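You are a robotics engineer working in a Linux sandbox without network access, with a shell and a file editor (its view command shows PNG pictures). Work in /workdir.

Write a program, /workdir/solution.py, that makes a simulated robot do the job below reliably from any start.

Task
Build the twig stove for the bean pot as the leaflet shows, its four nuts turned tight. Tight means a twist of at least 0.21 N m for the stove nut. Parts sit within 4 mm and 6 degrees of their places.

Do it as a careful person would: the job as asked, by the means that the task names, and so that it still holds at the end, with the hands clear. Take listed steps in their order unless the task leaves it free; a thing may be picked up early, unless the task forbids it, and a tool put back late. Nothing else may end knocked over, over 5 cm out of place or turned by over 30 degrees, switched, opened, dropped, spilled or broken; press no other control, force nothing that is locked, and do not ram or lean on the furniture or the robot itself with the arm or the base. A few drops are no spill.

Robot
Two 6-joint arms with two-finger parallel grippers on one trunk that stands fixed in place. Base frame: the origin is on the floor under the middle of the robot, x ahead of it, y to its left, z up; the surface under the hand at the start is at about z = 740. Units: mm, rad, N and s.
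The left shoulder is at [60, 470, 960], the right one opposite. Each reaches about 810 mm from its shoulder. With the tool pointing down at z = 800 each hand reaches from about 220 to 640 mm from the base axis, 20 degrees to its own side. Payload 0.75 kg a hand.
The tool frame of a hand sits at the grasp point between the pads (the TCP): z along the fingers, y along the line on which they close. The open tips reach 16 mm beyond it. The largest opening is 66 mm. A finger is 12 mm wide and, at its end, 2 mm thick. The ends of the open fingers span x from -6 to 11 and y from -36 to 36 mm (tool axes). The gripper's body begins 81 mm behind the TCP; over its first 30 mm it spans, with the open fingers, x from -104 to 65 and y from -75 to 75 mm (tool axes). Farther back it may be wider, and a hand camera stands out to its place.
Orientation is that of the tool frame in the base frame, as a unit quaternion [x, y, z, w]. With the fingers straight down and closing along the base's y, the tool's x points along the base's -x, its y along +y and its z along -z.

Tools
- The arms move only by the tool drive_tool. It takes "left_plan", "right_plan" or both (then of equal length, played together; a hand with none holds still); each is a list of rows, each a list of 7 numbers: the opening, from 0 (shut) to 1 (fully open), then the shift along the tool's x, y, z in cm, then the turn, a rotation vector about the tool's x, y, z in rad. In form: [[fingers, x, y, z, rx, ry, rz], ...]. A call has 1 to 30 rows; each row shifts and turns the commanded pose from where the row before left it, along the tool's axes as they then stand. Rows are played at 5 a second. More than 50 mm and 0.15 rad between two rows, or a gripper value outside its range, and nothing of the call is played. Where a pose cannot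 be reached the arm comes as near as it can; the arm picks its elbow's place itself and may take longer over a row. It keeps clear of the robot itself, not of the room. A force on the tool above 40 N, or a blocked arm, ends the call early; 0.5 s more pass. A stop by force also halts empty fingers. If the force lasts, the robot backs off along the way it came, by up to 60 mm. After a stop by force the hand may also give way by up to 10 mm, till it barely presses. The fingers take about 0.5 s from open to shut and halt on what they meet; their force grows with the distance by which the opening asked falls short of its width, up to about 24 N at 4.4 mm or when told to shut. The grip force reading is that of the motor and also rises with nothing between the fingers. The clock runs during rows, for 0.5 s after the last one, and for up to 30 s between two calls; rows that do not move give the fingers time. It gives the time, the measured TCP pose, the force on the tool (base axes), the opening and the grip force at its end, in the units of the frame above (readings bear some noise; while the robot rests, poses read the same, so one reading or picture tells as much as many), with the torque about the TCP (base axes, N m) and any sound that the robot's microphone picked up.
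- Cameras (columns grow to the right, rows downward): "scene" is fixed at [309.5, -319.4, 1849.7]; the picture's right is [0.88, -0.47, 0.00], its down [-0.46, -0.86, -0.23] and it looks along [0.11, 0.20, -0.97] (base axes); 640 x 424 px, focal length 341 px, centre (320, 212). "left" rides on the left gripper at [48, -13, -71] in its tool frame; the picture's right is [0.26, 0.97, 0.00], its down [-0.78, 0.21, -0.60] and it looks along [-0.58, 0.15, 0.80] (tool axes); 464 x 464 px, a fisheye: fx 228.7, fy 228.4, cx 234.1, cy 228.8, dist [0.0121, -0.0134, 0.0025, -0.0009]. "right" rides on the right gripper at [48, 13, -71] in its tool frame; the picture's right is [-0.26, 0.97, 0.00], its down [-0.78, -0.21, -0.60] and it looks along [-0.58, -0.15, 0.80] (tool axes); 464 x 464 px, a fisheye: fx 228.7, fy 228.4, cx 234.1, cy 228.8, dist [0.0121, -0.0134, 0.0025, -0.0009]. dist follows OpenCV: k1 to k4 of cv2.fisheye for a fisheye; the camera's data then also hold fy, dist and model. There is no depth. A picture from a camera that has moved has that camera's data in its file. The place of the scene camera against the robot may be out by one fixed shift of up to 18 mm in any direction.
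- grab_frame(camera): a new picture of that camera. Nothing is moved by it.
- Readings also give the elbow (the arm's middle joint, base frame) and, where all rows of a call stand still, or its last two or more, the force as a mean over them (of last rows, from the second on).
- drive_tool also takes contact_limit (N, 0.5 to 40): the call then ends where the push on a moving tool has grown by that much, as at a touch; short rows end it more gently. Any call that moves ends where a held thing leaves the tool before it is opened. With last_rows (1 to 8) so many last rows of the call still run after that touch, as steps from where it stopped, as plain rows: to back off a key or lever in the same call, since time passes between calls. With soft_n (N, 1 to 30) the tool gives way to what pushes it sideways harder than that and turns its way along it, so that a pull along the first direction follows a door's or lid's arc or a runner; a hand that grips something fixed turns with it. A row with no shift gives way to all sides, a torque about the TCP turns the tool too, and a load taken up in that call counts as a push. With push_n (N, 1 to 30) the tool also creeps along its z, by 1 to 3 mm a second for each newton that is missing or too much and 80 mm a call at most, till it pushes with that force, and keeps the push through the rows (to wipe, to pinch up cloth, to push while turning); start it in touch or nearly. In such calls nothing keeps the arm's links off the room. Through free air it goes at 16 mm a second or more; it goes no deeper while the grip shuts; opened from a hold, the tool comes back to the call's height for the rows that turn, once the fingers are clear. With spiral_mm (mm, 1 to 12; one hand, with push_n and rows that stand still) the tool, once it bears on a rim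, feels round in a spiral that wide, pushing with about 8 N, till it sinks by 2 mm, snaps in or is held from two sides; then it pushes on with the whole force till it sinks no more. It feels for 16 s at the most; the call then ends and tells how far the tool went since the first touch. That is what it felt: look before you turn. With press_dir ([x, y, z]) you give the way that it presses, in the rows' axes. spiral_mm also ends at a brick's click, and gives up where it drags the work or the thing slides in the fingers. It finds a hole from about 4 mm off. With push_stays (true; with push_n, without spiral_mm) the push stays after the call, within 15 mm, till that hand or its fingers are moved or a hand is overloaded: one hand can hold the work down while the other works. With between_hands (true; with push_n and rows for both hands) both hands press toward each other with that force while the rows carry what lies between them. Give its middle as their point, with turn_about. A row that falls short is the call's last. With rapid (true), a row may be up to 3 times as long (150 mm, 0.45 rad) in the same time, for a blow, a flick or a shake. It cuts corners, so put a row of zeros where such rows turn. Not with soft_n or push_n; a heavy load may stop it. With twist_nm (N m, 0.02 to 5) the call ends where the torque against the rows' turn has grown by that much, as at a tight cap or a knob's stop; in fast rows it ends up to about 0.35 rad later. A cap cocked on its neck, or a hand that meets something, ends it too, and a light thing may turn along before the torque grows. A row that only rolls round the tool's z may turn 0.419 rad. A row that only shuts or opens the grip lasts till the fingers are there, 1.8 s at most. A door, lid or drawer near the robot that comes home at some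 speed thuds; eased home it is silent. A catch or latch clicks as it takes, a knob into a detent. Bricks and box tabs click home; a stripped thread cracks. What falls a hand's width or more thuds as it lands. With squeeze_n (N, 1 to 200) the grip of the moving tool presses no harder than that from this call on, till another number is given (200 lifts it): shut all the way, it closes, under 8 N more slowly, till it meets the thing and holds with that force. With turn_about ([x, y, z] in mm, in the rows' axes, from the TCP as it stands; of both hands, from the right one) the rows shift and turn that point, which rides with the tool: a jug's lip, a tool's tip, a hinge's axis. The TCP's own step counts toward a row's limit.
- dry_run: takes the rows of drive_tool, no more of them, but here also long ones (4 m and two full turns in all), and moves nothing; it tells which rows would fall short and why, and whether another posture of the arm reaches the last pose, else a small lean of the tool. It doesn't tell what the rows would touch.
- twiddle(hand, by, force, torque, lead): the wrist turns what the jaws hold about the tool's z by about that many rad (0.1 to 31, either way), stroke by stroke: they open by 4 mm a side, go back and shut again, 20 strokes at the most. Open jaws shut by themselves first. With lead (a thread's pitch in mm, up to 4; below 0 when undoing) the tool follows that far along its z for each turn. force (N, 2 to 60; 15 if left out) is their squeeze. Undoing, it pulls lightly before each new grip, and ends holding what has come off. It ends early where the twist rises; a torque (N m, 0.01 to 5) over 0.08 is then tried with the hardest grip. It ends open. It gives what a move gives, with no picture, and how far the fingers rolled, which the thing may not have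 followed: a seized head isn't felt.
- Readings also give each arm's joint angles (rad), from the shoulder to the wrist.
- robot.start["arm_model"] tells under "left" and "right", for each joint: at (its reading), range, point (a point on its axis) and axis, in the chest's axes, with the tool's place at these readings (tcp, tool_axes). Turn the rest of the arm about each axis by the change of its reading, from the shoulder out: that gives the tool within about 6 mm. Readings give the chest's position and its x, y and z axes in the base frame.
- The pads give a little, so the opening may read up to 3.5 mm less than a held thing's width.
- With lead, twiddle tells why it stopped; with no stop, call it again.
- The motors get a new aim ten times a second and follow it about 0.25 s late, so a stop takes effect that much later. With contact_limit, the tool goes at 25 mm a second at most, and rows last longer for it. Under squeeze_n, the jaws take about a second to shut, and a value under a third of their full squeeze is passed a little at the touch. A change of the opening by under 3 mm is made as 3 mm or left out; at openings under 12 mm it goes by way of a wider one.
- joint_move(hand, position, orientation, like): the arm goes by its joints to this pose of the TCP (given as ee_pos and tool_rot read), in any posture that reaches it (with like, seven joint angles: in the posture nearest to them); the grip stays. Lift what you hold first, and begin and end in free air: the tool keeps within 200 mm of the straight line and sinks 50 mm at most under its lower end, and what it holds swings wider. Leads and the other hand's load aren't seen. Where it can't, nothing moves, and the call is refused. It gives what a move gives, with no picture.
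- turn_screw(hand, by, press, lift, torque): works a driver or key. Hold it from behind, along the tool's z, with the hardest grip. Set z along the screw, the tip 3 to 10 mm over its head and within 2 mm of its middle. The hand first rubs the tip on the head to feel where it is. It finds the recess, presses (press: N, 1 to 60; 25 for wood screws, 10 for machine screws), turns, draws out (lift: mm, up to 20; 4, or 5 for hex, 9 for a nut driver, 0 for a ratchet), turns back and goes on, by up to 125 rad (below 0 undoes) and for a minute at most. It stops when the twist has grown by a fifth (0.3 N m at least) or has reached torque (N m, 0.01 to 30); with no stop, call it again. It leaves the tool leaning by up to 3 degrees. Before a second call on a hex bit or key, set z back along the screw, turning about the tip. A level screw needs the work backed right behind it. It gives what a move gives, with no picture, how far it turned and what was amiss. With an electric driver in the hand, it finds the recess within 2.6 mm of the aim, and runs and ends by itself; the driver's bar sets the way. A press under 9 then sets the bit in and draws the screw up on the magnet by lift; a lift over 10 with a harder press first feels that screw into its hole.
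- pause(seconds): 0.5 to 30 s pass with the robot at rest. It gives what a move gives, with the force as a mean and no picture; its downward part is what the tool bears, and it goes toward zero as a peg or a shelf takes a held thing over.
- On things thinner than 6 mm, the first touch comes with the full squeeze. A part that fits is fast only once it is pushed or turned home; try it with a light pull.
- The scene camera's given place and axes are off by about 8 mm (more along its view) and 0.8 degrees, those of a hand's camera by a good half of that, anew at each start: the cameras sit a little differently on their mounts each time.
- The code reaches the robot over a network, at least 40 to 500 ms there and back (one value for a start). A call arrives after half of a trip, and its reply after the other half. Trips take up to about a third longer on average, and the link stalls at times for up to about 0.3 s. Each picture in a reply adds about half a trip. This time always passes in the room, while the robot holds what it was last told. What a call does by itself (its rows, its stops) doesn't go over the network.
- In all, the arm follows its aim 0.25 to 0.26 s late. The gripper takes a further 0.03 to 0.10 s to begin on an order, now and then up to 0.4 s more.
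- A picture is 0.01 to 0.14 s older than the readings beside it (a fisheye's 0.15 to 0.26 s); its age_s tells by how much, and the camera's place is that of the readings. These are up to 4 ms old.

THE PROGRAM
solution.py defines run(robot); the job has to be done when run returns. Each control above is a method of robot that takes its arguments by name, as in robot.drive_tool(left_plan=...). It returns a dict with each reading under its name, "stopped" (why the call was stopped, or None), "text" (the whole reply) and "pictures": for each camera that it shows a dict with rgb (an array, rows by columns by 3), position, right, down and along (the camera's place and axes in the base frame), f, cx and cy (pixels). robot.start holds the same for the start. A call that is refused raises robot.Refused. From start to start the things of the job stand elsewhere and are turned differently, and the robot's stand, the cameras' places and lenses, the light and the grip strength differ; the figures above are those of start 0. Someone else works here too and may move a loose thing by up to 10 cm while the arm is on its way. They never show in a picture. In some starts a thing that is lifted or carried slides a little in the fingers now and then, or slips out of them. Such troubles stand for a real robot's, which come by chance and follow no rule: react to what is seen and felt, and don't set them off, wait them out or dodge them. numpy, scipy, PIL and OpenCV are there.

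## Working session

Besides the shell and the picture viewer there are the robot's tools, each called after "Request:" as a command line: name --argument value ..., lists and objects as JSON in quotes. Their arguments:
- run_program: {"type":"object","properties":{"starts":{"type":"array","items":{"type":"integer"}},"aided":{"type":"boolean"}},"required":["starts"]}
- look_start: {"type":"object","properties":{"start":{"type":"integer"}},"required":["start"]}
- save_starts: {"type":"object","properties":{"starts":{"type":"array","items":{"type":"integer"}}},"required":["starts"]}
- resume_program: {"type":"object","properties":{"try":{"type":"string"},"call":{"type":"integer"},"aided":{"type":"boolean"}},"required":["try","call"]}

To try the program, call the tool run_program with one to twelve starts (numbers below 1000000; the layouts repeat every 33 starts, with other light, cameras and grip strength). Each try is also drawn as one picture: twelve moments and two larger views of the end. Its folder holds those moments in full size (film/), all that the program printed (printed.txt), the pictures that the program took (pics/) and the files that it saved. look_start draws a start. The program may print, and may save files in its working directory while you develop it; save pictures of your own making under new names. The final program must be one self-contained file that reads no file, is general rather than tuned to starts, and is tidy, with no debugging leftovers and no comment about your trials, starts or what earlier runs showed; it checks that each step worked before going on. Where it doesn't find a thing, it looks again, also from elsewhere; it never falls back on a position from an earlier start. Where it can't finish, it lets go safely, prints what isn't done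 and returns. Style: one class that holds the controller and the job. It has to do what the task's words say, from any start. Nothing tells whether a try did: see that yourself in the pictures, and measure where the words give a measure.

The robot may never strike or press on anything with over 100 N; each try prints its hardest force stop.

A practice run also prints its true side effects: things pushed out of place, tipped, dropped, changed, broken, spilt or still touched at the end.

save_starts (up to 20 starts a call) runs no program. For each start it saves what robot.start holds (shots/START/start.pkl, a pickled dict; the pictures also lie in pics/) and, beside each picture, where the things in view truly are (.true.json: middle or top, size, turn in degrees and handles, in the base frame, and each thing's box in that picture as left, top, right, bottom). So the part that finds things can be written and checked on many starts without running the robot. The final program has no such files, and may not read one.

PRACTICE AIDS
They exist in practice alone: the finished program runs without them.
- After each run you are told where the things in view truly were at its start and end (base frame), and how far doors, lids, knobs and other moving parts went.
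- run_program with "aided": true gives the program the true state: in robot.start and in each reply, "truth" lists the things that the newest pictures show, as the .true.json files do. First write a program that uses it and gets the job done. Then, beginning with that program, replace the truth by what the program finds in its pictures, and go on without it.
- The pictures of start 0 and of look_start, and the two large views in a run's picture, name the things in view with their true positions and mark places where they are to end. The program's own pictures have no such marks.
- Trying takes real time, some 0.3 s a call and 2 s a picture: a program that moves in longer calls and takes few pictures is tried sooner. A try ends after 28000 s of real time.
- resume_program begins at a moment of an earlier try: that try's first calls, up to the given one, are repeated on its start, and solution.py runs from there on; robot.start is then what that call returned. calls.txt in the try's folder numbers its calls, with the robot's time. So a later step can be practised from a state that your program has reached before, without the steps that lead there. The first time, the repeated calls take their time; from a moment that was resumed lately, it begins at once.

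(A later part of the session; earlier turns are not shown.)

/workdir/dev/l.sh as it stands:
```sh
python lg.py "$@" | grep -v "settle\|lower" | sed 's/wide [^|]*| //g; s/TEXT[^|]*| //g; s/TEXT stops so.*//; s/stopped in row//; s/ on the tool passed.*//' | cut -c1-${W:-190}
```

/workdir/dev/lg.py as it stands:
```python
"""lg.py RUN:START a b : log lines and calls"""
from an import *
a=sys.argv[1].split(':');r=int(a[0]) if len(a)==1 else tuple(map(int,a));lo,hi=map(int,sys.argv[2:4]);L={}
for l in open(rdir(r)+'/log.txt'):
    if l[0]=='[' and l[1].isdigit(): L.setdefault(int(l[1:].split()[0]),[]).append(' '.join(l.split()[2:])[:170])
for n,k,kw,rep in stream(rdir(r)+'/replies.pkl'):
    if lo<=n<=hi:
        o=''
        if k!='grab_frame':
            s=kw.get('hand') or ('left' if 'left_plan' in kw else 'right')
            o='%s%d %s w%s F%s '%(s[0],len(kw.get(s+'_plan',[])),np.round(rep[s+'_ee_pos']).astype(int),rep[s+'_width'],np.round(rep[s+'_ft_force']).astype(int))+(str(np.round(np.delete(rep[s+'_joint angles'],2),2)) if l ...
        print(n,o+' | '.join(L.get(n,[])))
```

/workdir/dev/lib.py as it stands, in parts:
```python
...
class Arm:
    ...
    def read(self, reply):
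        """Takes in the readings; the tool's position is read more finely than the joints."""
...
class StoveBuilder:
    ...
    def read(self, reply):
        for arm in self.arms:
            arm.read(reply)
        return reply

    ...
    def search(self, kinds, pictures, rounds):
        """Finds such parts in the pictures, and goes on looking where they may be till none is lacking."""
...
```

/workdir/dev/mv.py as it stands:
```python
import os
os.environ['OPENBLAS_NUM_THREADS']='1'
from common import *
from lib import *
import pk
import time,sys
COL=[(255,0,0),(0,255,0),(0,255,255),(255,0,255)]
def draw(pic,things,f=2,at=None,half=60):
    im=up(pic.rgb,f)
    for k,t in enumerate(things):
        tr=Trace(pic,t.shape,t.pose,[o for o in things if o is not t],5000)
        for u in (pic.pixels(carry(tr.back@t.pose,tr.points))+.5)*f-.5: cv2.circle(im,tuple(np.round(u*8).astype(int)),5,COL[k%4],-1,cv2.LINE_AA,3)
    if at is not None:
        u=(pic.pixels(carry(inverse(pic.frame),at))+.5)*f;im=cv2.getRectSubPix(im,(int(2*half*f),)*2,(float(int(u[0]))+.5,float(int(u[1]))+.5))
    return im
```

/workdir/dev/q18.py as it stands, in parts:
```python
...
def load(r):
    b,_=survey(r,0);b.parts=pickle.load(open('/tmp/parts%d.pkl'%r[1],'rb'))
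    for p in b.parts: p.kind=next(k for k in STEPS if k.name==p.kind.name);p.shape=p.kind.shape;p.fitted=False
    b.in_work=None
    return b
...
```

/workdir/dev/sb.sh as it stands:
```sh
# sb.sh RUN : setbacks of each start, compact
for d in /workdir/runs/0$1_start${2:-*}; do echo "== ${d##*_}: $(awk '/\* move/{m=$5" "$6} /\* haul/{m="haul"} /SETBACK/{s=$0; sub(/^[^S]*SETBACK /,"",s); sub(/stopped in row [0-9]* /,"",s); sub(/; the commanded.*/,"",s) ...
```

Request:
run_program --starts '[103,101,106,110,113,117]'

```text
start 103: the program ran to its end; ended at 1954 s after 902 calls; force stops 0; side effects: none; picture: runs/055_start103/film.png
truly, at the start (base frame, mm): stove base middle [419.0, -108.0, 821.0], turned -90.0 degrees; ash pan middle [477.0, 57.0, 763.0], turned -90.0 degrees; fire grate middle [352.0, 57.0, 766.0], turned -90.0 degrees; fire brick middle [462.0, -238.0, 795.0], turned 0.0 degrees; fire brick middle [462.0, -286.0, 795.0], turned 0.0 degrees; fire brick middle [462.0, -334.0, 795.0], turned 0.0 degrees; stove wall middle [457.0, -501.0, 801.0], turned 0.0 degrees; stove wall middle [457.0, -461.0, 801.0], turned 0.0 degrees; stove wall middle [457.0, -421.0, 801.0], turned 0.0 degrees; stove front middle [457.0, -381.0, 801.0], turned 0.0 degrees; stove top middle [442.0, 220.0, 771.0], turned -90.0 degrees; pot rest middle [329.0, -506.0, 774.0], turned 131.0 degrees; pot rest middle [387.0, -296.0, 774.0], turned 177.0 degrees; pot rest middle [347.0, -366.0, 774.0], turned -167.0 degrees; pot rest middle [208.0, -193.0, 762.0], turned -162.0 degrees; twig bar middle [253.0, -233.0, 770.0], turned -63.0 degrees
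truly, at the end (base frame, mm): stove base middle [343.0, -96.0, 821.0], turned -88.0 degrees; ash pan middle [367.0, -95.0, 783.0], turned -88.0 degrees; fire grate middle [366.0, -96.0, 801.0], turned 92.0 degrees; fire brick middle [425.0, -93.0, 815.0], turned -88.0 degrees; fire brick middle [368.0, -155.0, 815.0], turned -178.0 degrees; stove wall middle [440.0, -94.0, 821.0], turned -88.0 degrees; stove wall middle [368.0, -171.0, 821.0], turned -178.0 degrees; stove front middle [291.0, -99.0, 821.0], turned -88.0 degrees; stove top middle [368.0, -96.0, 881.0], turned 2.0 degrees; pot rest middle [429.0, -94.0, 884.0], turned -99.0 degrees; pot rest middle [370.0, -157.0, 884.0], turned 88.0 degrees; pot rest middle [307.0, -98.0, 884.0], turned 99.0 degrees; pot rest middle [365.0, -35.0, 884.0], turned 127.0 degrees; twig bar middle [253.0, -99.0, 790.0], turned -88.0 degrees; stove nut middle [294.0, -173.0, 882.0], turned -12.0 degrees; stove nut middle [288.0, -23.0, 882.0], turned 168.0 degrees

start 101: the program ran to its end; ended at 2247 s after 1157 calls; force stops 3, the hardest at 40 N; side effects: stove rest0 is still touched; picture: runs/055_start101/film.png
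truly, at the start (base frame, mm): stove base middle [519.0, -8.0, 821.0], turned -90.0 degrees; ash pan middle [577.0, 157.0, 763.0], turned -90.0 degrees; fire grate middle [452.0, 157.0, 766.0], turned -90.0 degrees; fire brick middle [562.0, -138.0, 795.0], turned 0.0 degrees; fire brick middle [562.0, -186.0, 795.0], turned 0.0 degrees; fire brick middle [562.0, -234.0, 795.0], turned 0.0 degrees; stove wall middle [557.0, -401.0, 801.0], turned 0.0 degrees; stove wall middle [557.0, -361.0, 801.0], turned 0.0 degrees; stove wall middle [557.0, -321.0, 801.0], turned 0.0 degrees; stove front middle [557.0, -281.0, 801.0], turned 0.0 degrees; stove top middle [542.0, 320.0, 771.0], turned -90.0 degrees; pot rest middle [360.0, -48.0, 774.0], turned 103.0 degrees; pot rest middle [314.0, -29.0, 762.0], turned 118.0 degrees; pot rest middle [596.0, -466.0, 749.0], turned 0.0 degrees; pot rest middle [364.0, -344.0, 774.0], turned 6.0 degrees; twig bar middle [326.0, -386.0, 764.0], turned -170.0 degrees
truly, at the end (base frame, mm): stove base middle [452.0, 7.0, 821.0], turned -89.0 degrees; ash pan middle [476.0, 7.0, 783.0], turned -89.0 degrees; fire grate middle [476.0, 7.0, 801.0], turned -89.0 degrees; fire brick middle [533.0, 8.0, 815.0], turned 91.0 degrees; fire brick middle [476.0, -51.0, 815.0], turned 2.0 degrees; stove wall middle [477.0, -67.0, 821.0], turned 1.0 degrees; stove wall middle [473.0, 83.0, 821.0], turned -179.0 degrees; stove front middle [399.0, 6.0, 821.0], turned 91.0 degrees; stove top middle [475.0, 7.0, 881.0], turned -88.0 degrees; pot rest middle [382.0, -135.0, 803.0], turned -122.0 degrees; pot rest middle [484.0, -54.0, 884.0], turned -26.0 degrees; pot rest middle [596.0, -466.0, 749.0], turned 0.0 degrees; pot rest middle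 [414.0, 5.0, 884.0], turned 121.0 degrees; twig bar middle [328.0, -401.0, 758.0], turned 177.0 degrees; stove nut middle [549.0, 84.0, 882.0], turned -109.0 degrees; stove nut middle [402.0, -69.0, 882.0], turned -109.0 degrees
too many setbacks

start 106: the program ran to its end; ended at 828 s after 342 calls; force stops 1, the hardest at 40 N; side effects: none; picture: runs/055_start106/film.png
truly, at the start (base frame, mm): stove base middle [519.0, -8.0, 821.0], turned -90.0 degrees; ash pan middle [577.0, 157.0, 763.0], turned -90.0 degrees; fire grate middle [452.0, 157.0, 766.0], turned -90.0 degrees; fire brick middle [562.0, -138.0, 795.0], turned 0.0 degrees; fire brick middle [562.0, -186.0, 795.0], turned 0.0 degrees; fire brick middle [562.0, -234.0, 795.0], turned 0.0 degrees; stove wall middle [557.0, -401.0, 801.0], turned 0.0 degrees; stove wall middle [557.0, -361.0, 801.0], turned 0.0 degrees; stove wall middle [557.0, -321.0, 801.0], turned 0.0 degrees; stove front middle [557.0, -281.0, 801.0], turned 0.0 degrees; stove top middle [542.0, 320.0, 771.0], turned -90.0 degrees; pot rest middle [336.0, -160.0, 774.0], turned 116.0 degrees; pot rest middle [447.0, -271.0, 774.0], turned 48.0 degrees; pot rest middle [635.0, -140.0, 774.0], turned -170.0 degrees; pot rest middle [347.0, -265.0, 774.0], turned -32.0 degrees; twig bar middle [420.0, -463.0, 758.0], turned 4.0 degrees
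truly, at the end (base frame, mm): stove base middle [433.0, 13.0, 821.0], turned -89.0 degrees; ash pan middle [457.0, 13.0, 783.0], turned -89.0 degrees; fire grate middle [563.0, 17.0, 780.0], turned -163.0 degrees; fire brick middle [562.0, -138.0, 795.0], turned 0.0 degrees; fire brick middle [562.0, -186.0, 795.0], turned 0.0 degrees; fire brick middle [562.0, -234.0, 795.0], turned 0.0 degrees; stove wall middle [557.0, -401.0, 801.0], turned 0.0 degrees; stove wall middle [557.0, -361.0, 801.0], turned 0.0 degrees; stove wall middle [557.0, -321.0, 801.0], turned 0.0 degrees; stove front middle [557.0, -281.0, 801.0], turned 0.0 degrees; stove top middle [542.0, 320.0, 771.0], turned -90.0 degrees; pot rest middle [336.0, -160.0, 774.0], turned 116.0 degrees; pot rest middle [447.0, -271.0, 774.0], turned 48.0 degrees; pot rest middle [635.0, -140.0, 774.0], turned -170.0 degrees; pot rest middle [347.0, -265.0, 774.0], turned -32.0 degrees; twig bar middle [420.0, -463.0, 758.0], turned 4.0 degrees

start 110: the program ran to its end; ended at 2217 s after 1017 calls; force stops 0; side effects: none; picture: runs/055_start110/film.png
truly, at the start (base frame, mm): stove base middle [418.0, 6.0, 821.0], turned -91.0 degrees; ash pan middle [478.0, 170.0, 763.0], turned -91.0 degrees; fire grate middle [359.0, 163.0, 766.0], turned 88.0 degrees; fire brick middle [460.0, -125.0, 795.0], turned -1.0 degrees; fire brick middle [460.0, -173.0, 795.0], turned -1.0 degrees; fire brick middle [460.0, -221.0, 795.0], turned -1.0 degrees; stove wall middle [453.0, -388.0, 801.0], turned -1.0 degrees; stove wall middle [453.0, -348.0, 801.0], turned -1.0 degrees; stove wall middle [454.0, -308.0, 801.0], turned -1.0 degrees; stove front middle [454.0, -268.0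, 801.0], turned -1.0 degrees; stove top middle [445.0, 333.0, 771.0], turned -91.0 degrees; pot rest middle [232.0, 11.0, 774.0], turned 125.0 degrees; pot rest middle [245.0, -451.0, 762.0], turned 6.0 degrees; pot rest middle [263.0, -65.0, 774.0], turned 174.0 degrees; pot rest middle [400.0, -456.0, 749.0], turned 179.0 degrees; twig bar middle [322.0, -426.0, 755.0], turned 159.0 degrees
truly, at the end (base frame, mm): stove base middle [418.0, 6.0, 821.0], turned -91.0 degrees; ash pan middle [442.0, 4.0, 783.0], turned -91.0 degrees; fire grate middle [443.0, 3.0, 801.0], turned 89.0 degrees; fire brick middle [501.0, 4.0, 815.0], turned 89.0 degrees; stove wall middle [441.0, -69.0, 821.0], turned 179.0 degrees; stove front middle [366.0, 7.0, 821.0], turned -91.0 degrees; stove top middle [442.0, 7.0, 881.0], turned -90.0 degrees; pot rest middle [441.0, 68.0, 884.0], turned -177.0 degrees; pot rest middle [381.0, 7.0, 884.0], turned -174.0 degrees; pot rest middle [442.0, -54.0, 884.0], turned 134.0 degrees; pot rest middle [503.0, 7.0, 884.0], turned 32.0 degrees; twig bar middle [329.0, 7.0, 790.0], turned 89.0 degrees; stove nut middle [516.0, -70.0, 882.0], turned 158.0 degrees; stove nut middle [366.0, -68.0, 882.0], turned 153.0 degrees; stove nut middle [518.0, 80.0, 882.0], turned -105.0 degrees; stove nut middle [368.0, 82.0, 882.0], turned 85.0 degrees

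start 113: the program ran to its end; ended at 1669 s after 823 calls; force stops 0; side effects: none; picture: runs/055_start113/film.png
truly, at the start (base frame, mm): stove base middle [413.0, -9.0, 821.0], turned -92.0 degrees; ash pan middle [478.0, 153.0, 763.0], turned -92.0 degrees; fire grate middle [257.0, 208.0, 766.0], turned 100.0 degrees; fire brick middle [451.0, -141.0, 795.0], turned -2.0 degrees; fire brick middle [449.0, -189.0, 795.0], turned -2.0 degrees; fire brick middle [447.0, -237.0, 795.0], turned -2.0 degrees; stove wall middle [435.0, -404.0, 801.0], turned -2.0 degrees; stove wall middle [436.0, -364.0, 801.0], turned -2.0 degrees; stove wall middle [438.0, -324.0, 801.0], turned -2.0 degrees; stove front middle [440.0, -284.0, 801.0], turned -2.0 degrees; stove top middle [450.0, 317.0, 771.0], turned -92.0 degrees; pot rest middle [250.0, -441.0, 762.0], turned 143.0 degrees; pot rest middle [253.0, -130.0, 774.0], turned 142.0 degrees; pot rest middle [353.0, -195.0, 774.0], turned -57.0 degrees; pot rest middle [328.0, -417.0, 774.0], turned -103.0 degrees; twig bar middle [238.0, -65.0, 770.0], turned -158.0 degrees
truly, at the end (base frame, mm): stove base middle [413.0, -9.0, 821.0], turned -92.0 degrees; ash pan middle [436.0, -9.0, 783.0], turned -2.0 degrees; fire grate middle [437.0, -10.0, 801.0], turned -92.0 degrees; fire brick middle [495.0, -12.0, 815.0], turned 88.0 degrees; fire brick middle [433.0, -70.0, 815.0], turned 177.0 degrees; stove wall middle [432.0, -85.0, 821.0], turned 178.0 degrees; stove wall middle [439.0, 66.0, 821.0], turned 178.0 degrees; stove front middle [360.0, -7.0, 821.0], turned -92.0 degrees; stove top middle [436.0, -11.0, 881.0], turned 88.0 degrees; pot rest middle [375.0, -9.0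, 884.0], turned -38.0 degrees; pot rest middle [439.0, 49.0, 884.0], turned 140.0 degrees; pot rest middle [434.0, -72.0, 884.0], turned 85.0 degrees; pot rest middle [496.0, -14.0, 884.0], turned 19.0 degrees; twig bar middle [323.0, -5.0, 790.0], turned 88.0 degrees; stove nut middle [364.0, 68.0, 882.0], turned 68.0 degrees; stove nut middle [514.0, 62.0, 882.0], turned -71.0 degrees

start 117: the program ran to its end; ended at 1830 s after 985 calls; force stops 0; side effects: none; picture: runs/055_start117/film.png
truly, at the start (base frame, mm): stove base middle [391.0, -56.0, 816.0], turned -91.0 degrees; ash pan middle [572.0, 102.0, 763.0], turned -89.0 degrees; fire grate middle [447.0, 100.0, 766.0], turned -89.0 degrees; fire brick middle [562.0, -193.0, 795.0], turned 1.0 degrees; fire brick middle [562.0, -241.0, 795.0], turned 1.0 degrees; fire brick middle [563.0, -289.0, 795.0], turned 1.0 degrees; stove wall middle [561.0, -456.0, 801.0], turned 1.0 degrees; stove wall middle [560.0, -416.0, 801.0], turned 1.0 degrees; stove wall middle [559.0, -376.0, 801.0], turned 1.0 degrees; stove front middle [559.0, -336.0, 801.0], turned 1.0 degrees; stove top middle [535.0, 265.0, 771.0], turned -89.0 degrees; pot rest middle [325.0, -353.0, 774.0], turned -37.0 degrees; pot rest middle [473.0, -178.0, 774.0], turned -61.0 degrees; pot rest middle [585.0, -70.0, 774.0], turned -61.0 degrees; twig bar middle [644.0, -267.0, 764.0], turned 53.0 degrees; stove nut middle [299.0, 284.0, 753.0], turned -93.0 degrees
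truly, at the end (base frame, mm): stove base middle [390.0, -55.0, 816.0], turned -91.0 degrees; ash pan middle [414.0, -57.0, 779.0], turned -91.0 degrees; fire grate middle [413.0, -58.0, 797.0], turned -91.0 degrees; fire brick middle [412.0, -115.0, 811.0], turned -1.0 degrees; stove wall middle [412.0, -131.0, 817.0], turned 179.0 degrees; stove wall middle [414.0, 20.0, 817.0], turned -1.0 degrees; stove top middle [409.0, -57.0, 877.0], turned -90.0 degrees; pot rest middle [348.0, -57.0, 876.0], turned 12.0 degrees; pot rest middle [409.0, -117.0, 880.0], turned -73.0 degrees; pot rest middle [470.0, -56.0, 884.0], turned -140.0 degrees; pot rest middle [410.0, 5.0, 880.0], turned 5.0 degrees; twig bar middle [302.0, -54.0, 779.0], turned -91.0 degrees; stove nut middle [483.0, -132.0, 883.0], turned 45.0 degrees; stove nut middle [335.0, 20.0, 874.0], turned 50.0 degrees; stove nut middle [333.0, -130.0, 874.0], turned 161.0 degrees; stove nut middle [485.0, 18.0, 883.0], turned 148.0 degrees
```

```bash
cd /workdir/dev; sh sb.sh 55; grep -h gripped /workdir/runs/055_start103/log.txt | head -24 | cut -c1-60 | paste - - - 
```

```text
== start101: [135] pot rest: (left hand): arm was blocked|[172] fire grate: fire grate has moved|[205] fire grate: fire grate is not where it was put|[803] nut: (left hand): force|[823] nut: (left hand): force|[949] pot rest: pot rest is not where it was put|[974] pot rest: (right hand): held thing left tool|[1055] pot rest: (right hand): force|[1084] pot rest: pot rest has slid in fingers|[1117] pot rest: hand has met something|[1141] pot rest: pot rest has slid in fingers|[1152] pot rest: pot rest has slid in fingers|[1157] pot rest: pot rest has slid in fingers| fitted 15/19
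== start103: [50] haul: (right hand): arm was blocked|[103] pot rest: (right hand): arm was blocked|[125] haul: a pose was out of reach|[134] nut: no hand can take nut to its place|[863] twig bar: hand has met something| fitted 19/19
== start106: [97] nut: (left hand): arm was blocked|[175] fire grate: fire grate is not where it was put|[221] fire grate: (left hand): force|[249] fire grate: no hand can take fire grate to its place|[261] fire grate: no hand can take fire grate to its place|[274] fire grate: no hand can take fire grate to its place|[288] fire grate: no hand can take fire grate to its place|[301] fire grate: no hand can take fire grate to its place|[314] fire grate: no hand can take fire grate to its place|[327] fire grate: no hand can take fire grate to its place|[341] fire grate: no hand can take fire grate to its place| fitted 1/19
== start110: [910] pot rest: no pot rest was found| fitted 19/19
== start113: [115] fire brick: fire brick is not where it was put| fitted 19/19
== start117: [100] fire grate: fire grate is not where it was|[186] fire brick: fire brick is not where it was put|[680] nut: nut is not where it was|[883] twig bar: twig bar is not where it was| fitted 19/19
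[46 111] gripped 17.5 18 33.2	[67 165] gripped 17.8 19 31.1	[99 212] gripped 17.5 18 32.8
[121 263] gripped 17.5 18 33.2	[150 338] gripped 2.3 2 33.2	[176 385] gripped 35.6 35.4 31.9
[201 435] gripped 18.1 18 30.4	[224 474] gripped 17.5 18 32.8	[251 518] gripped 17.6 18 32.5
[279 569] gripped 2.6 2.6 32.7	[315 627] gripped 2.8 2.6 14.4	[345 676] gripped 2.6 2.6 32.7
[380 734] gripped 2.8 2.6 14.7	[414 788] gripped 3.8 3.3 6.2	[444 842] gripped 26.2 27 31.0
[507 1025] gripped 26.3 27 31.3	[607 1294] gripped 25.9 27 31.8	[665 1456] gripped 25.9 27 32.0
[735 1656] gripped 17.8 19 31.6	[758 1699] gripped 17.8 19 32.3	[783 1749] gripped 17.8 19 30.7
[810 1792] gripped 17.8 19 32.8	[837 1838] gripped 11.2 11.8 33.1	[879 1911] gripped 57.2 57.4 33.0
```

```bash
cd /workdir/dev; W=200 sh l.sh 55:106 140 262
```

```text
142 hold 2.3 0.68 1000 3.35 [-0.1 -0.2 -3. 1. 0.5 0.3] | drift 0.68 1923.27 0.87 [ 1. 0.7 0.1 -0.3 -0.1 -0.1]
150 hold 2.3 0.76 810 15.33 [ 0.4 0.9 1.2 -1.6 -0.6 0.6] | drift 0.68 1931.64 1.31 [ 1.2 0.6 0.1 -0.4 0. -0.1] | in 0 1.19 2.84 [ 2.54 -0.92 0.67] | * inserted ash pan 0 1.19 2.84
151 l1 [447  46 797] w14.1 F[ 1 -3 -1] 
152 l9 [450  50 836] w14.4 F[ 1 -2 -6] 
153 drift 0.66 2864.2 0.79 [1.2 1. 0.6 0.1 0.2 0.1] | * seated ash pan 0.72 4.31 [-0.8 -1.7 -1.8 -0.5 0.3 -0.1] | CHECKPOINT fitted ash pan | * move fire grate 0.18 left 1
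154 l14 [450 155 811] w29.3 F[ 2 -2  3] 
155 again fire grate 0.74 3340.94 0.0 [ 1.4 0.2 1.1 -0.1 -0.9 -0.1]
158 l1 [448 154 780] w8.0 F[ 0 -2  3] 
159 l1 [448 154 780] w8.0 F[2 0 4] gripped 8.0 7.2 13.3
160 l8 [445 156 796] w8.0 F[ 8 -6 -8] 
161 hold 8.0 0.8 3210 0.64 [ 1.8 -0.1 -4.7 -0.5 0.4 0.1] | put 0.1 0
162 l30 [462  42 908] w8.0 F[-11  14  -4] 
163 l15 [457   9 831] w8.0 F[-3  4 -1] CHECKPOINT hover | joints [-0.93 0.93 0.87 0.24 1.15 -1.02]
164 hold 8.0 0.75 3193 0.29 [ 1.7 -0.1 -4.7 -0.3 0.4 0. ] | drift 0.69 1505.83 1.82 [-0.8 1.4 0. 0.2 0.5 0.1]
167 hold 8.0 0.77 3210 0.42 [ 1.7 -0.1 -4.6 -0.4 0.5 0. ] | drift 0.7 1496.0 2.1 [-0.7 1.5 -0.1 0.1 0.6 -0. ]
172 hold 8.0 0.78 3195 0.21 [ 1.8 -0. -4.6 -0.3 0.3 -0. ] | drift 0.68 1645.6 1.77 [-0.6 1.4 0. 0.1 0.5 0.1] | in 0 1.49 0.83 [-0.38 -0.52 0.06] | * inserted fire grate 0 1.49 0.83
173 l1 [460  10 817] w14.1 F[-5  6  1] 
174 l9 [460  11 852] w14.1 F[ 1 -2 -8] 
175 drift 0.57 2006.12 6.98 [-0.9 1.5 -0.7 -0.5 0.9 -0. ] | * seated fire grate 0.35 13.05 [ 0.6 5.3 -0.4 -0.2 -0.2 -0.1] | SETBACK the fire grate is not where it was put
176 l3 [459  12 849] w14.1 F[-11  14  -4] 
177 l9 [460  12 884] w14.1 F[ 2 -3 -7] 
178 l0 [460  12 885] w14.1 F[  8 -10  -6] 
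179 l9 [ 402   64 1003] w14.1 F[ 11 -11   0] 
180 drift 0.83 682.02 0.71 [-1.7 -0.2 -0.6 0.1 0.2 -0.1]
181 l13 [360 454 962] w14.1 F[ 7  0 -2] 
182 r15 [408 -76 983] w66.1 F[-6 -5  0] 
183 drift 0.75 1074.11 3.09 [-0. -1.3 -1.2 -0.5 0.1 -0. ] | * base 0.46 5327.63 [ 0.2 0.3 -1.3 -0.1 -0. -0. ]
184 r13 [ 357 -458  964] w66.1 F[ 7  1 -1] 
185 l22 [465  68 926] w14.1 F[-7  5 -3] 
186 drift 0.59 636.16 2.15 [-0.4 1.7 -0.8 0.2 0. -0.1]
187 l2 [465  68 926] w14.1 F[-8  7 -4] 
188 drift 0.6 634.12 2.86 [-0.5 1.1 -0.8 0.2 -0. -0.1] | * found fire grate 0.32 3513.86 [21.8 11.8 -5.9 5.4 15.1 56.6] | in seat 0.11 3406.77 1.73 | * search 0 ['fire grate'] [[432.0, -80.0, 785.0], 
189 l21 [361 454 961] w14.1 F[ 8 -1 -3] 
190 r14 [ 427 -106  904] w66.1 F[-6 -6  0] 
191 drift 0.79 1238.42 4.62 [-0.4 -0.2 0. 0.1 -0.1 0.1]
192 r29 [566 -60 875] w66.1 F[-7 -8  1] 
193 drift 0.92 437.87 1.31 [ 1.2 -1.1 -0.5 -0.3 -0.1 -0.2]
194 r28 [ 357 -459  963] w66.1 F[ 6  0 -1] 
195 l8 [396 333 887] w14.1 F[0 2 0] 
196 drift 0.61 391.63 3.62 [-1.5 -1.9 -1.9 0.3 0.2 0.1]
197 l20 [528 371 894] w14.4 F[-9 -1 -3] 
198 drift 0.81 401.28 0.31 [ 1. -0.5 0.7 -0.1 -0.1 0.1] | * search 1 ['fire grate'] [[392.0, 365.0, 776.0], [545.0, 314.0, 777.0]]
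199 l16 [384 422 888] w14.4 F[ 2 -1 -7] 
200 drift 0.45 465.1 0.48 [-0.4 -0.4 0.8 -0.1 -0.2 -0.1]
201 l12 [536 268 895] w14.4 F[-8  4 -4] 
202 drift 0.71 277.8 0.73 [-1.3 0.4 0. -0. -0.1 0.1]
203 l10 [358 452 962] w14.4 F[ 8 -1 -2] 
204 r11 [ 586 -398  881] w66.1 F[-11   0   1] 
205 drift 0.56 1145.48 23.88 [ 3.1 0.4 -8. -1.2 0.3 -0.4]
206 r16 [ 559 -255  883] w66.1 F[3 1 4] 
207 drift 0.71 1172.32 5.76 [-0.8 -1.1 1.4 0.2 -0.1 0.1]
208 r12 [ 379 -367  875] w66.1 F[0 1 2] 
209 drift 0.67 1778.92 5.76 [ 2.3 0.3 3.4 0.6 -0.1 -0.4] | * search 2 ['fire grate'] [[560.0, 326.0, 775.0], [303.0, 240.0, 761.0]]
210 r10 [ 359 -458  963] w66.1 F[7 2 0] 
211 l25 [599 336 895] w14.4 F[ 1  0 -1] 
212 drift 0.69 725.38 0.66 [ 0.8 -0.7 -1. 0.1 -0.2 0. ]
213 l15 [266 223 881] w14.4 F[ 3 -4 -6] 
214 drift 0.43 330.92 0.44 [ 1.1 1.5 -0.2 0.1 -0.1 0.1]
215 l15 [661 171 905] w14.4 F[-17   7  -4] 
216 drift 0.52 267.76 1.74 [-3.5 0.2 0.4 0. 0.2 -0.1]
217 l22 [704 383 914] w14.4 F[20 -2 -3] 
218 drift 0.63 546.45 1.83 [-2.1 1.7 1.6 -0.1 0.2 0. ]
219 l7 [703 280 920] w14.4 F[-7  2 -2] 
220 drift 0.58 676.7 1.46 [-1.5 1.4 1.3 -0. 0.3 -0. ]
221 l24 [690 293 891] w14.4 F[-17   2  -4] SETBACK  4 (left hand): the force
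222 l3 [691 290 892] w14.4 F[ 8 -1 -1] 
223 l9 [687 291 921] w14.4 F[-3  1 -7] 
224 l0 [686 294 925] w14.4 F[11 -2 -5] 
225 l16 [ 383   15 1004] w14.4 F[ 5 -8 -3] 
226 drift 0.56 536.02 1.1 [-1.7 1. -0.4 0.2 0.2 0.2]
227 l15 [360 453 963] w14.4 F[ 9 -1 -3] 
228 r25 [445 -92 965] w66.1 F[-6 -5  0] 
229 drift 0.88 514.54 10.34 [ 1.8 -2.2 -1.6 -0.4 -0.5 -0.1] | * base 0.45 5982.49 [ 0.3 0. 1.6 0.1 0.2 -0.1] | * search 0 ['fire grate'] [[449.0, 158.0, 766.0]]
230 r24 [ 359 -458  962] w66.1 F[7 1 0] 
231 l11 [439 192 886] w14.4 F[-6  4 -2] 
232 drift 0.87 206.19 1.25 [-1.7 -0.7 -0.9 0.1 0.3 -0.1]
233 l10 [359 454 963] w14.4 F[ 8  0 -4] 
234 r10 [ 431 -275  881] w66.1 F[-7 -4  0] 
235 drift 0.86 1640.08 7.59 [ 0.3 0.5 2.2 0.3 -0.7 -0.1]
236 r7 [ 433 -180  882] w66.1 F[-7 -7  0] 
237 drift 0.77 1360.07 7.82 [ 1. 0.6 1.6 0.4 -0.7 -0.2] | * search 1 ['fire grate'] [[426.0, 140.0, 772.0], [422.0, 207.0, 780.0]]
238 r13 [418  87 877] w66.1 F[-10 -11   1] 
239 drift 0.95 454.03 3.44 [ 1.8 -2.4 -0.2 -0.3 0.2 -0. ]
240 r19 [ 358 -459  963] w66.1 F[ 7  1 -1] 
241 l17 [468 237 895] w14.4 F[-10   3  -3] 
242 drift 0.52 207.72 0.72 [ 1.5 -1.2 0.6 -0.1 -0. 0.2]
243 l22 [552  43 889] w66.1 F[ 2 -1  3] 
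244 drift 0.86 822.22 3.43 [-1.4 1.8 0.2 0.3 0.5 -0.1]
245 l23 [582 339 900] w66.1 F[ 2 -1  4] 
246 drift 0.82 957.77 0.52 [-1.9 0.4 0.1 0. 0.2 -0.1]
247 l27 [360 453 965] w66.1 F[ 7 -1  0] 
248 r23 [ 626 -214  866] w66.1 F[-14  -4  -1] 
249 drift 0.58 1709.39 2.59 [ 1.7 -0.3 0.1 -0.1 0. -0.2] | * search 2 [] [] | * move fire grate inf left 25 | SETBACK no hand can take the fire grate to its place
250 r3 [ 624 -214  861] w66.1 F[15  5 -1] 
251 r9 [ 620 -216  903] w66.1 F[10  4 -2] 
252 r0 [ 622 -216  908] w66.1 F[12  3  0] 
253 r17 [420 -56 988] w66.1 F[10  8  1] 
254 drift 0.75 714.96 5.58 [ 0. 0.3 -0.6 -0.5 0.1 -0. ]
255 r14 [ 360 -460  963] w66.1 F[ 8  1 -1] 
256 l22 [378 100 987] w66.1 F[-5  6 -1] 
257 drift 0.74 574.81 5.51 [-0.2 2.9 -2.5 0.6 0.3 0.2] | * base 0.59 6500.52 [-0.3 0.5 -2. 0.2 -0.2 0.1]
258 l10 [581 104 895] w66.1 F[-15   6   0] 
259 drift 0.74 692.23 0.77 [-0.6 1.4 -0.3 0.2 0.1 -0.1]
260 l2 [582 104 895] w66.1 F[-14   7   0] 
261 drift 0.74 705.13 0.77 [-1.1 1.5 -0.4 0.2 0.1 -0.1] | * found fire grate 0.72 3530.63 [-0.2 -0. -0.5 -0.1 -0.5 -0.5] | in seat 0.0 0.0 0.0 | * move fire grate inf left 25 | SETBACK no hand can tak
262 l3 [582 105 895] w66.1 F[-16   8  -1] 
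```

```bash
cd /workdir/dev; cat > /tmp/e.py <<'E'
from an import *
import pickle
f=open('/workdir/runs/055_start103/replies.pkl','rb')
while True:
    try: n,k,kw,r=pickle.load(f)
    except EOFError: break
    if 313<=n<=320 or 412<=n<=420:
        print(n,k,{a:b for a,b in kw.items() if 'plan' not in a}, r.get('time'), r.get('left_width'),r.get('left_finger_force'),r.get('right_width'),r.get('right_finger_force'))
E
python - < /tmp/e.py; cat v.py; cat zz.py
```

```text
313 drive_tool {} 624.3 14.3 0.0 18.6 0.1
314 drive_tool {'squeeze_n': 7} 626.3 14.3 0.0 2.8 14.5
315 drive_tool {'squeeze_n': 200} 627.4 14.3 0.1 2.8 14.4
316 drive_tool {} 630.4 14.3 0.0 2.8 14.5
317 grab_frame {'camera': 'right'} None None None None None
318 drive_tool {} 636.9 14.3 0.1 2.8 13.9
319 grab_frame {'camera': 'right'} None None None None None
320 drive_tool {} 638.5 14.3 0.0 2.8 14.5
412 drive_tool {} 785.6 21.4 0.1 13.8 0.1
413 drive_tool {'squeeze_n': 7} 787.5 3.8 6.4 13.8 0.0
414 drive_tool {'squeeze_n': 200} 788.5 3.8 6.2 13.8 0.2
415 drive_tool {} 790.8 2.8 33.0 13.8 0.1
416 grab_frame {'camera': 'left'} None None None None None
417 drive_tool {} 799.5 2.8 32.9 13.8 0.0
418 drive_tool {} 806.0 2.8 33.1 13.8 0.1
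419 grab_frame {'camera': 'left'} None None None None None
420 drive_tool {} 807.6 2.8 33.0 13.8 0.0
"""v.py RUN[:START] n n ... : looks with their fits drawn (n<0: none drawn)"""
from an import *
a=sys.argv[1].split(':');r=int(a[0]) if len(a)==1 else tuple(map(int,a))
ms=stream(rdir(r)+'/marks.pkl');ns=[int(x) for x in sys.argv[2:]];f=2 if len(ns)<=2 else 1.4 if len(ns)<=3 else 1;ims=[]
for n in ns:
    p=look(r,abs(n));p.rgb=np.uint8(255*(p.rgb/255.)**.75);im=up(p.rgb,f)
    for k,(m,sh,T,share) in enumerate([x for x in ms if x[0]==n]):
        tr=Trace(p,sh,p.frame@T,[],900)
        for u in (p.pixels(carry(T,tr.points))+.5)*f-.5: cv2.circle(im,tuple(np.round(u*8).astype(int)),5,COL[k%4],-1,cv2.LINE_AA,3)
    ims.append(lab(im,abs(n)))
save('a.png',tile(ims,min(len(ns),4 if len(ns)>6 or len(ns)==4 else 3)))
"""zz.py RUN:START:n:K ... : crops round the K-th fit of each look"""
from an import *
A=[];B=[];S=220
for a in sys.argv[1:]:
    *r,n,K=map(int,a.split(':'));r=tuple(r);p=look(r,n);m,sh,T,share=[x for x in stream(rdir(r)+'/marks.pkl') if x[0]==n][K]
    u=p.pixels(carry(T,Trace(p,sh,p.frame@T,[],900).points));c=(u.min(0)+u.max(0))/2;h=(u.max(0)-u.min(0)).max()/2+18;f=S/2/h
    M=np.array([[f,0,S/2-f*c[0]],[0,f,S/2-f*c[1]]]);im=cv2.warpAffine(np.uint8(255*(p.rgb/255.)**.75),M,(S,S),flags=cv2.INTER_CUBIC);A.append(lab(im,n))
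    for v in (u-c)*f+S/2: cv2.circle(im,tuple(np.round(v*8).astype(int)),5,COL[0],-1,cv2.LINE_AA,3)
    B.append(lab(im,round(share,2)))
save('a.png',tile(A+B,len(A)));print('drawn')
```

```bash
cd /workdir/dev; python v.py 55:106 172 175 -180 -183 -186 261 && echo drawn
```

```text
drawn
```

View /workdir/view/a.png

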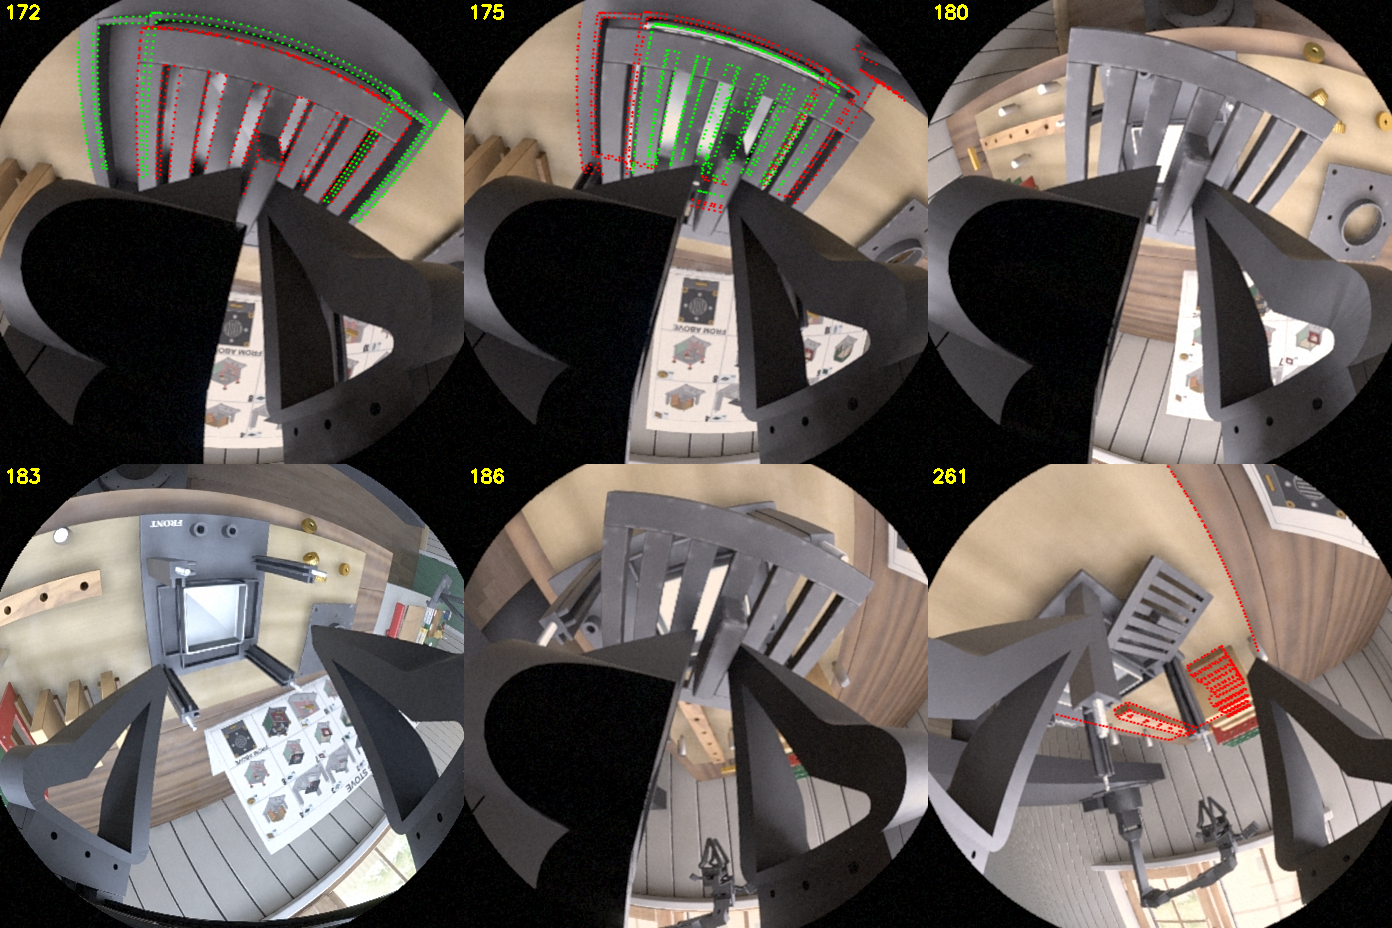

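```bash
cd /workdir/dev; cat > /tmp/e.py <<'E'
from an import *
import pickle
f=open('/workdir/runs/055_start106/replies.pkl','rb')
while True:
    try: n,k,kw,r=pickle.load(f)
    except EOFError: break
    if n in (151,152,154,157,158,159,160,171,173,174,176,177,178,179,185,195,197,221,231,241,243,245):
        pl=kw.get('left_plan')
        print(n,k,{a:b for a,b in kw.items() if a in('squeeze_n',)},pl and (round(pl[0][0]*66,1),len(pl)), r.get('time'), r.get('left_width'),r.get('left_finger_force'), [l for l in r['text'].split('\n') if not l.startswith(('time:','chest','left_','right_')) and 'joints allow' not in l][:2])
E
python - < /tmp/e.py | cut -c1-260
```

```text
151 drive_tool {} (14.0, 1) 310.4 14.1 0.1 ['stops so far: 1']
152 drive_tool {} (14.0, 9) 312.9 14.4 0.0 ['stops so far: 1']
154 drive_tool {} (29.2, 14) 317.2 29.3 0.1 ['stops so far: 1']
157 drive_tool {} (29.2, 7) 321.3 29.3 0.0 ['stops so far: 1']
158 drive_tool {'squeeze_n': 7} (0.0, 1) 323.8 8.0 13.1 ['stops so far: 1']
159 drive_tool {'squeeze_n': 200} (0.0, 1) 324.6 8.0 13.3 ['stops so far: 1']
160 drive_tool {} (0.0, 8) 326.9 8.0 13.0 ['stops so far: 1']
171 drive_tool {} (0.0, 1) 345.3 8.0 13.6 ['stops so far: 1']
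173 drive_tool {} (19.0, 1) 351.3 14.1 0.1 ['stops so far: 1']
174 drive_tool {} (19.0, 9) 353.7 14.1 0.0 ['stops so far: 1']
176 drive_tool {} (19.0, 3) 355.3 14.1 0.1 ['stops so far: 1']
177 drive_tool {} (19.0, 9) 357.7 14.1 0.2 ['stops so far: 1']
178 joint_move {} None 358.6 14.1 0.0 ['stops so far: 1']
179 drive_tool {} (66.0, 9) 361.6 14.1 0.0 ['stops so far: 1']
185 drive_tool {} (66.0, 22) 380.0 14.1 0.0 ['stops so far: 1']
195 drive_tool {} (66.0, 8) 415.5 14.1 0.0 ['stops so far: 1']
197 drive_tool {} (66.0, 20) 421.0 14.4 0.0 ['stops so far: 1']
221 drive_tool {} (66.0, 24) 489.5 14.4 0.1 ['stops so far: 2, the hardest at 40 N', 'stopped in row 4 (left hand): the force on the tool passed its limit at 40 N (the readings are from after the stop); the commanded pose is now the measured one']
231 drive_tool {} (66.0, 11) 527.5 14.4 0.1 ['stops so far: 2, the hardest at 40 N']
241 drive_tool {} (66.0, 17) 555.8 14.4 0.0 ['stops so far: 2, the hardest at 40 N']
243 drive_tool {} (66.0, 22) 561.2 66.1 0.1 ['stops so far: 2, the hardest at 40 N']
245 drive_tool {} (66.0, 23) 566.8 66.1 0.1 ['stops so far: 2, the hardest at 40 N']
```

```bash
cd /workdir/dev; cat > /tmp/e.py <<'E'
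import pickle,glob,re
import numpy as np
for d in sorted(glob.glob('/workdir/runs/05[0-5]_*')+glob.glob('/workdir/runs/04[4-9]_*')):
    try: f=open(d+'/replies.pkl','rb')
    except: continue
    out=[]
    while True:
        try: n,k,kw,r=pickle.load(f)
        except EOFError: break
        for s in ('left','right'):
            pl=kw.get(s+'_plan')
            if pl and not r.get('stopped') and pl[-1][0]*66-r[s+'_width']>1.5: out.append((n,round(pl[-1][0]*66),r[s+'_width']))
    if out: print(d[14:],len(out),out[:6])
zs=[]
for d in sorted(glob.glob('/workdir/runs/05[0-5]_*')+glob.glob('/workdir/runs/04[4-9]_*')):
    try: L=open(d+'/log.txt').read().split('\n')
    except: continue
    for i,l in enumerate(L):
        m=re.search(r'gripped ([\d.]+) (7\.2|35\.4)',l)
        if m:
            for l2 in L[i+1:i+5]:
                if ' hold ' in l2:
                    zs.append((float(m.group(2)),float(l2.split('[')[-1].strip(']').split()[2])));break
for w in (7.2,35.4): print(w,sorted(z for a,z in zs if a==w))
E
python - < /tmp/e.py | cut -c1-260; W=180 sh l.sh 55:101 186 225 | grep -v ' [lr][0-9]* \[.*\] $'
```

```text
044_start36 4 [(904, 66, 64.0), (905, 66, 63.7), (925, 66, 64.2), (926, 66, 64.0)]
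046_start61 1 [(170, 14, 12.4)]
050_start34 3 [(775, 39, 37.3), (777, 39, 37.3), (778, 39, 37.3)]
053_start94 1 [(136, 14, 12.4)]
055_start101 4 [(203, 19, 14.2), (928, 39, 37.4), (930, 39, 37.4), (931, 39, 37.4)]
055_start103 3 [(730, 39, 37.2), (732, 39, 37.2), (733, 39, 37.2)]
055_start106 26 [(173, 19, 14.1), (174, 19, 14.1), (176, 19, 14.1), (177, 19, 14.1), (179, 66, 14.1), (181, 66, 14.1)]
055_start117 1 [(912, 24, 22.5)]
7.2 [-4.7, -2.6, -1.6, -1.4, -1.4, -1.4, -1.3, -1.3, -1.1, -1.1, -1.0, -0.9, -0.9, -0.8, -0.8, -0.6, -0.6, -0.5, -0.4, -0.4, -0.3, -0.3, -0.1, -0.0, -0.0, -0.0, 0.7, 0.8, 0.9, 1.3, 1.4]
35.4 [-1.9, -1.7, -1.4, -1.1, -0.9, -0.7, -0.5, -0.4, -0.3, -0.1, -0.0]
189 l1 [484 158 780] w8.0 F[-4  2  4] gripped 8.0 7.2 5.7
191 hold 8.0 0.81 3103 0.27 [-2. -0.1 -2.6 -0.2 -0.7 -0.1] | put 0.49 0
192 l23 [476  16 834] w8.0 F[ 1 -2  1] CHECKPOINT hover | joints [-0.92 1. 0.73 0.29 1.26 -1. ]
193 hold 8.0 0.81 3089 0.04 [-2.1 -0. -2.7 -0. -0.7 -0.1] | drift 0.72 1760.3 0.97 [-1. -0. -0.2 0.1 0.4 0. ]
197 hold 8.0 0.8 3095 0.06 [-2.1 0. -2.6 -0. -0.7 -0.1] | drift 0.74 1818.48 1.05 [-0.6 -0.4 -0.4 0.1 0.4 0.1]
202 hold 8.0 0.85 3089 0.1 [-2.1 -0. -2.6 -0.2 -0.6 -0.1] | drift 0.75 2010.43 0.49 [-0.1 -0.4 -0.6 0. 0.2 0.1] | in 0 2.13 0.36 [-0.35 -0.49 0.17] | * inserted fire grate 0 2.13 0
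205 drift 0.7 2464.26 1.4 [-0.8 -0.5 -0.4 0.2 0.4 0.1] | * seated fire grate 0.36 9.68 [ 1.2 -1.4 3.6 -0.8 0. 0.1] | SETBACK the fire grate is not where it was put
210 drift 0.82 842.15 0.96 [-1.2 -1. -0.6 -0. 0.3 0. ]
214 drift 0.75 648.59 1.67 [ 0.6 -0.1 -0.7 -0.3 0. 0.1] | * base 0.63 7005.93 [-0.3 -0.6 -0.9 0.1 0.1 0. ]
216 drift 0.79 647.27 5.91 [ 0.5 0.6 -0.6 -0.3 -0.3 -0. ]
219 drift 0.8 557.15 1.0 [ 0.1 -1.7 -0.2 0.1 -0.1 -0.2] | * found fire grate 0.61 4103.5 [ 1.9 -9.1 2.3 -4.4 -0.2 -0.9] | in seat 0.39 3958.89 5.31 | * move fire grate 0.62 left 1
221 again fire grate 0.81 3432.73 0.02 [-0.6 1.1 1.9 -0.6 0.6 0.4]
225 l1 [481   9 820] w7.7 F[-4  4  4] gripped 7.7 7.2 19.4
```

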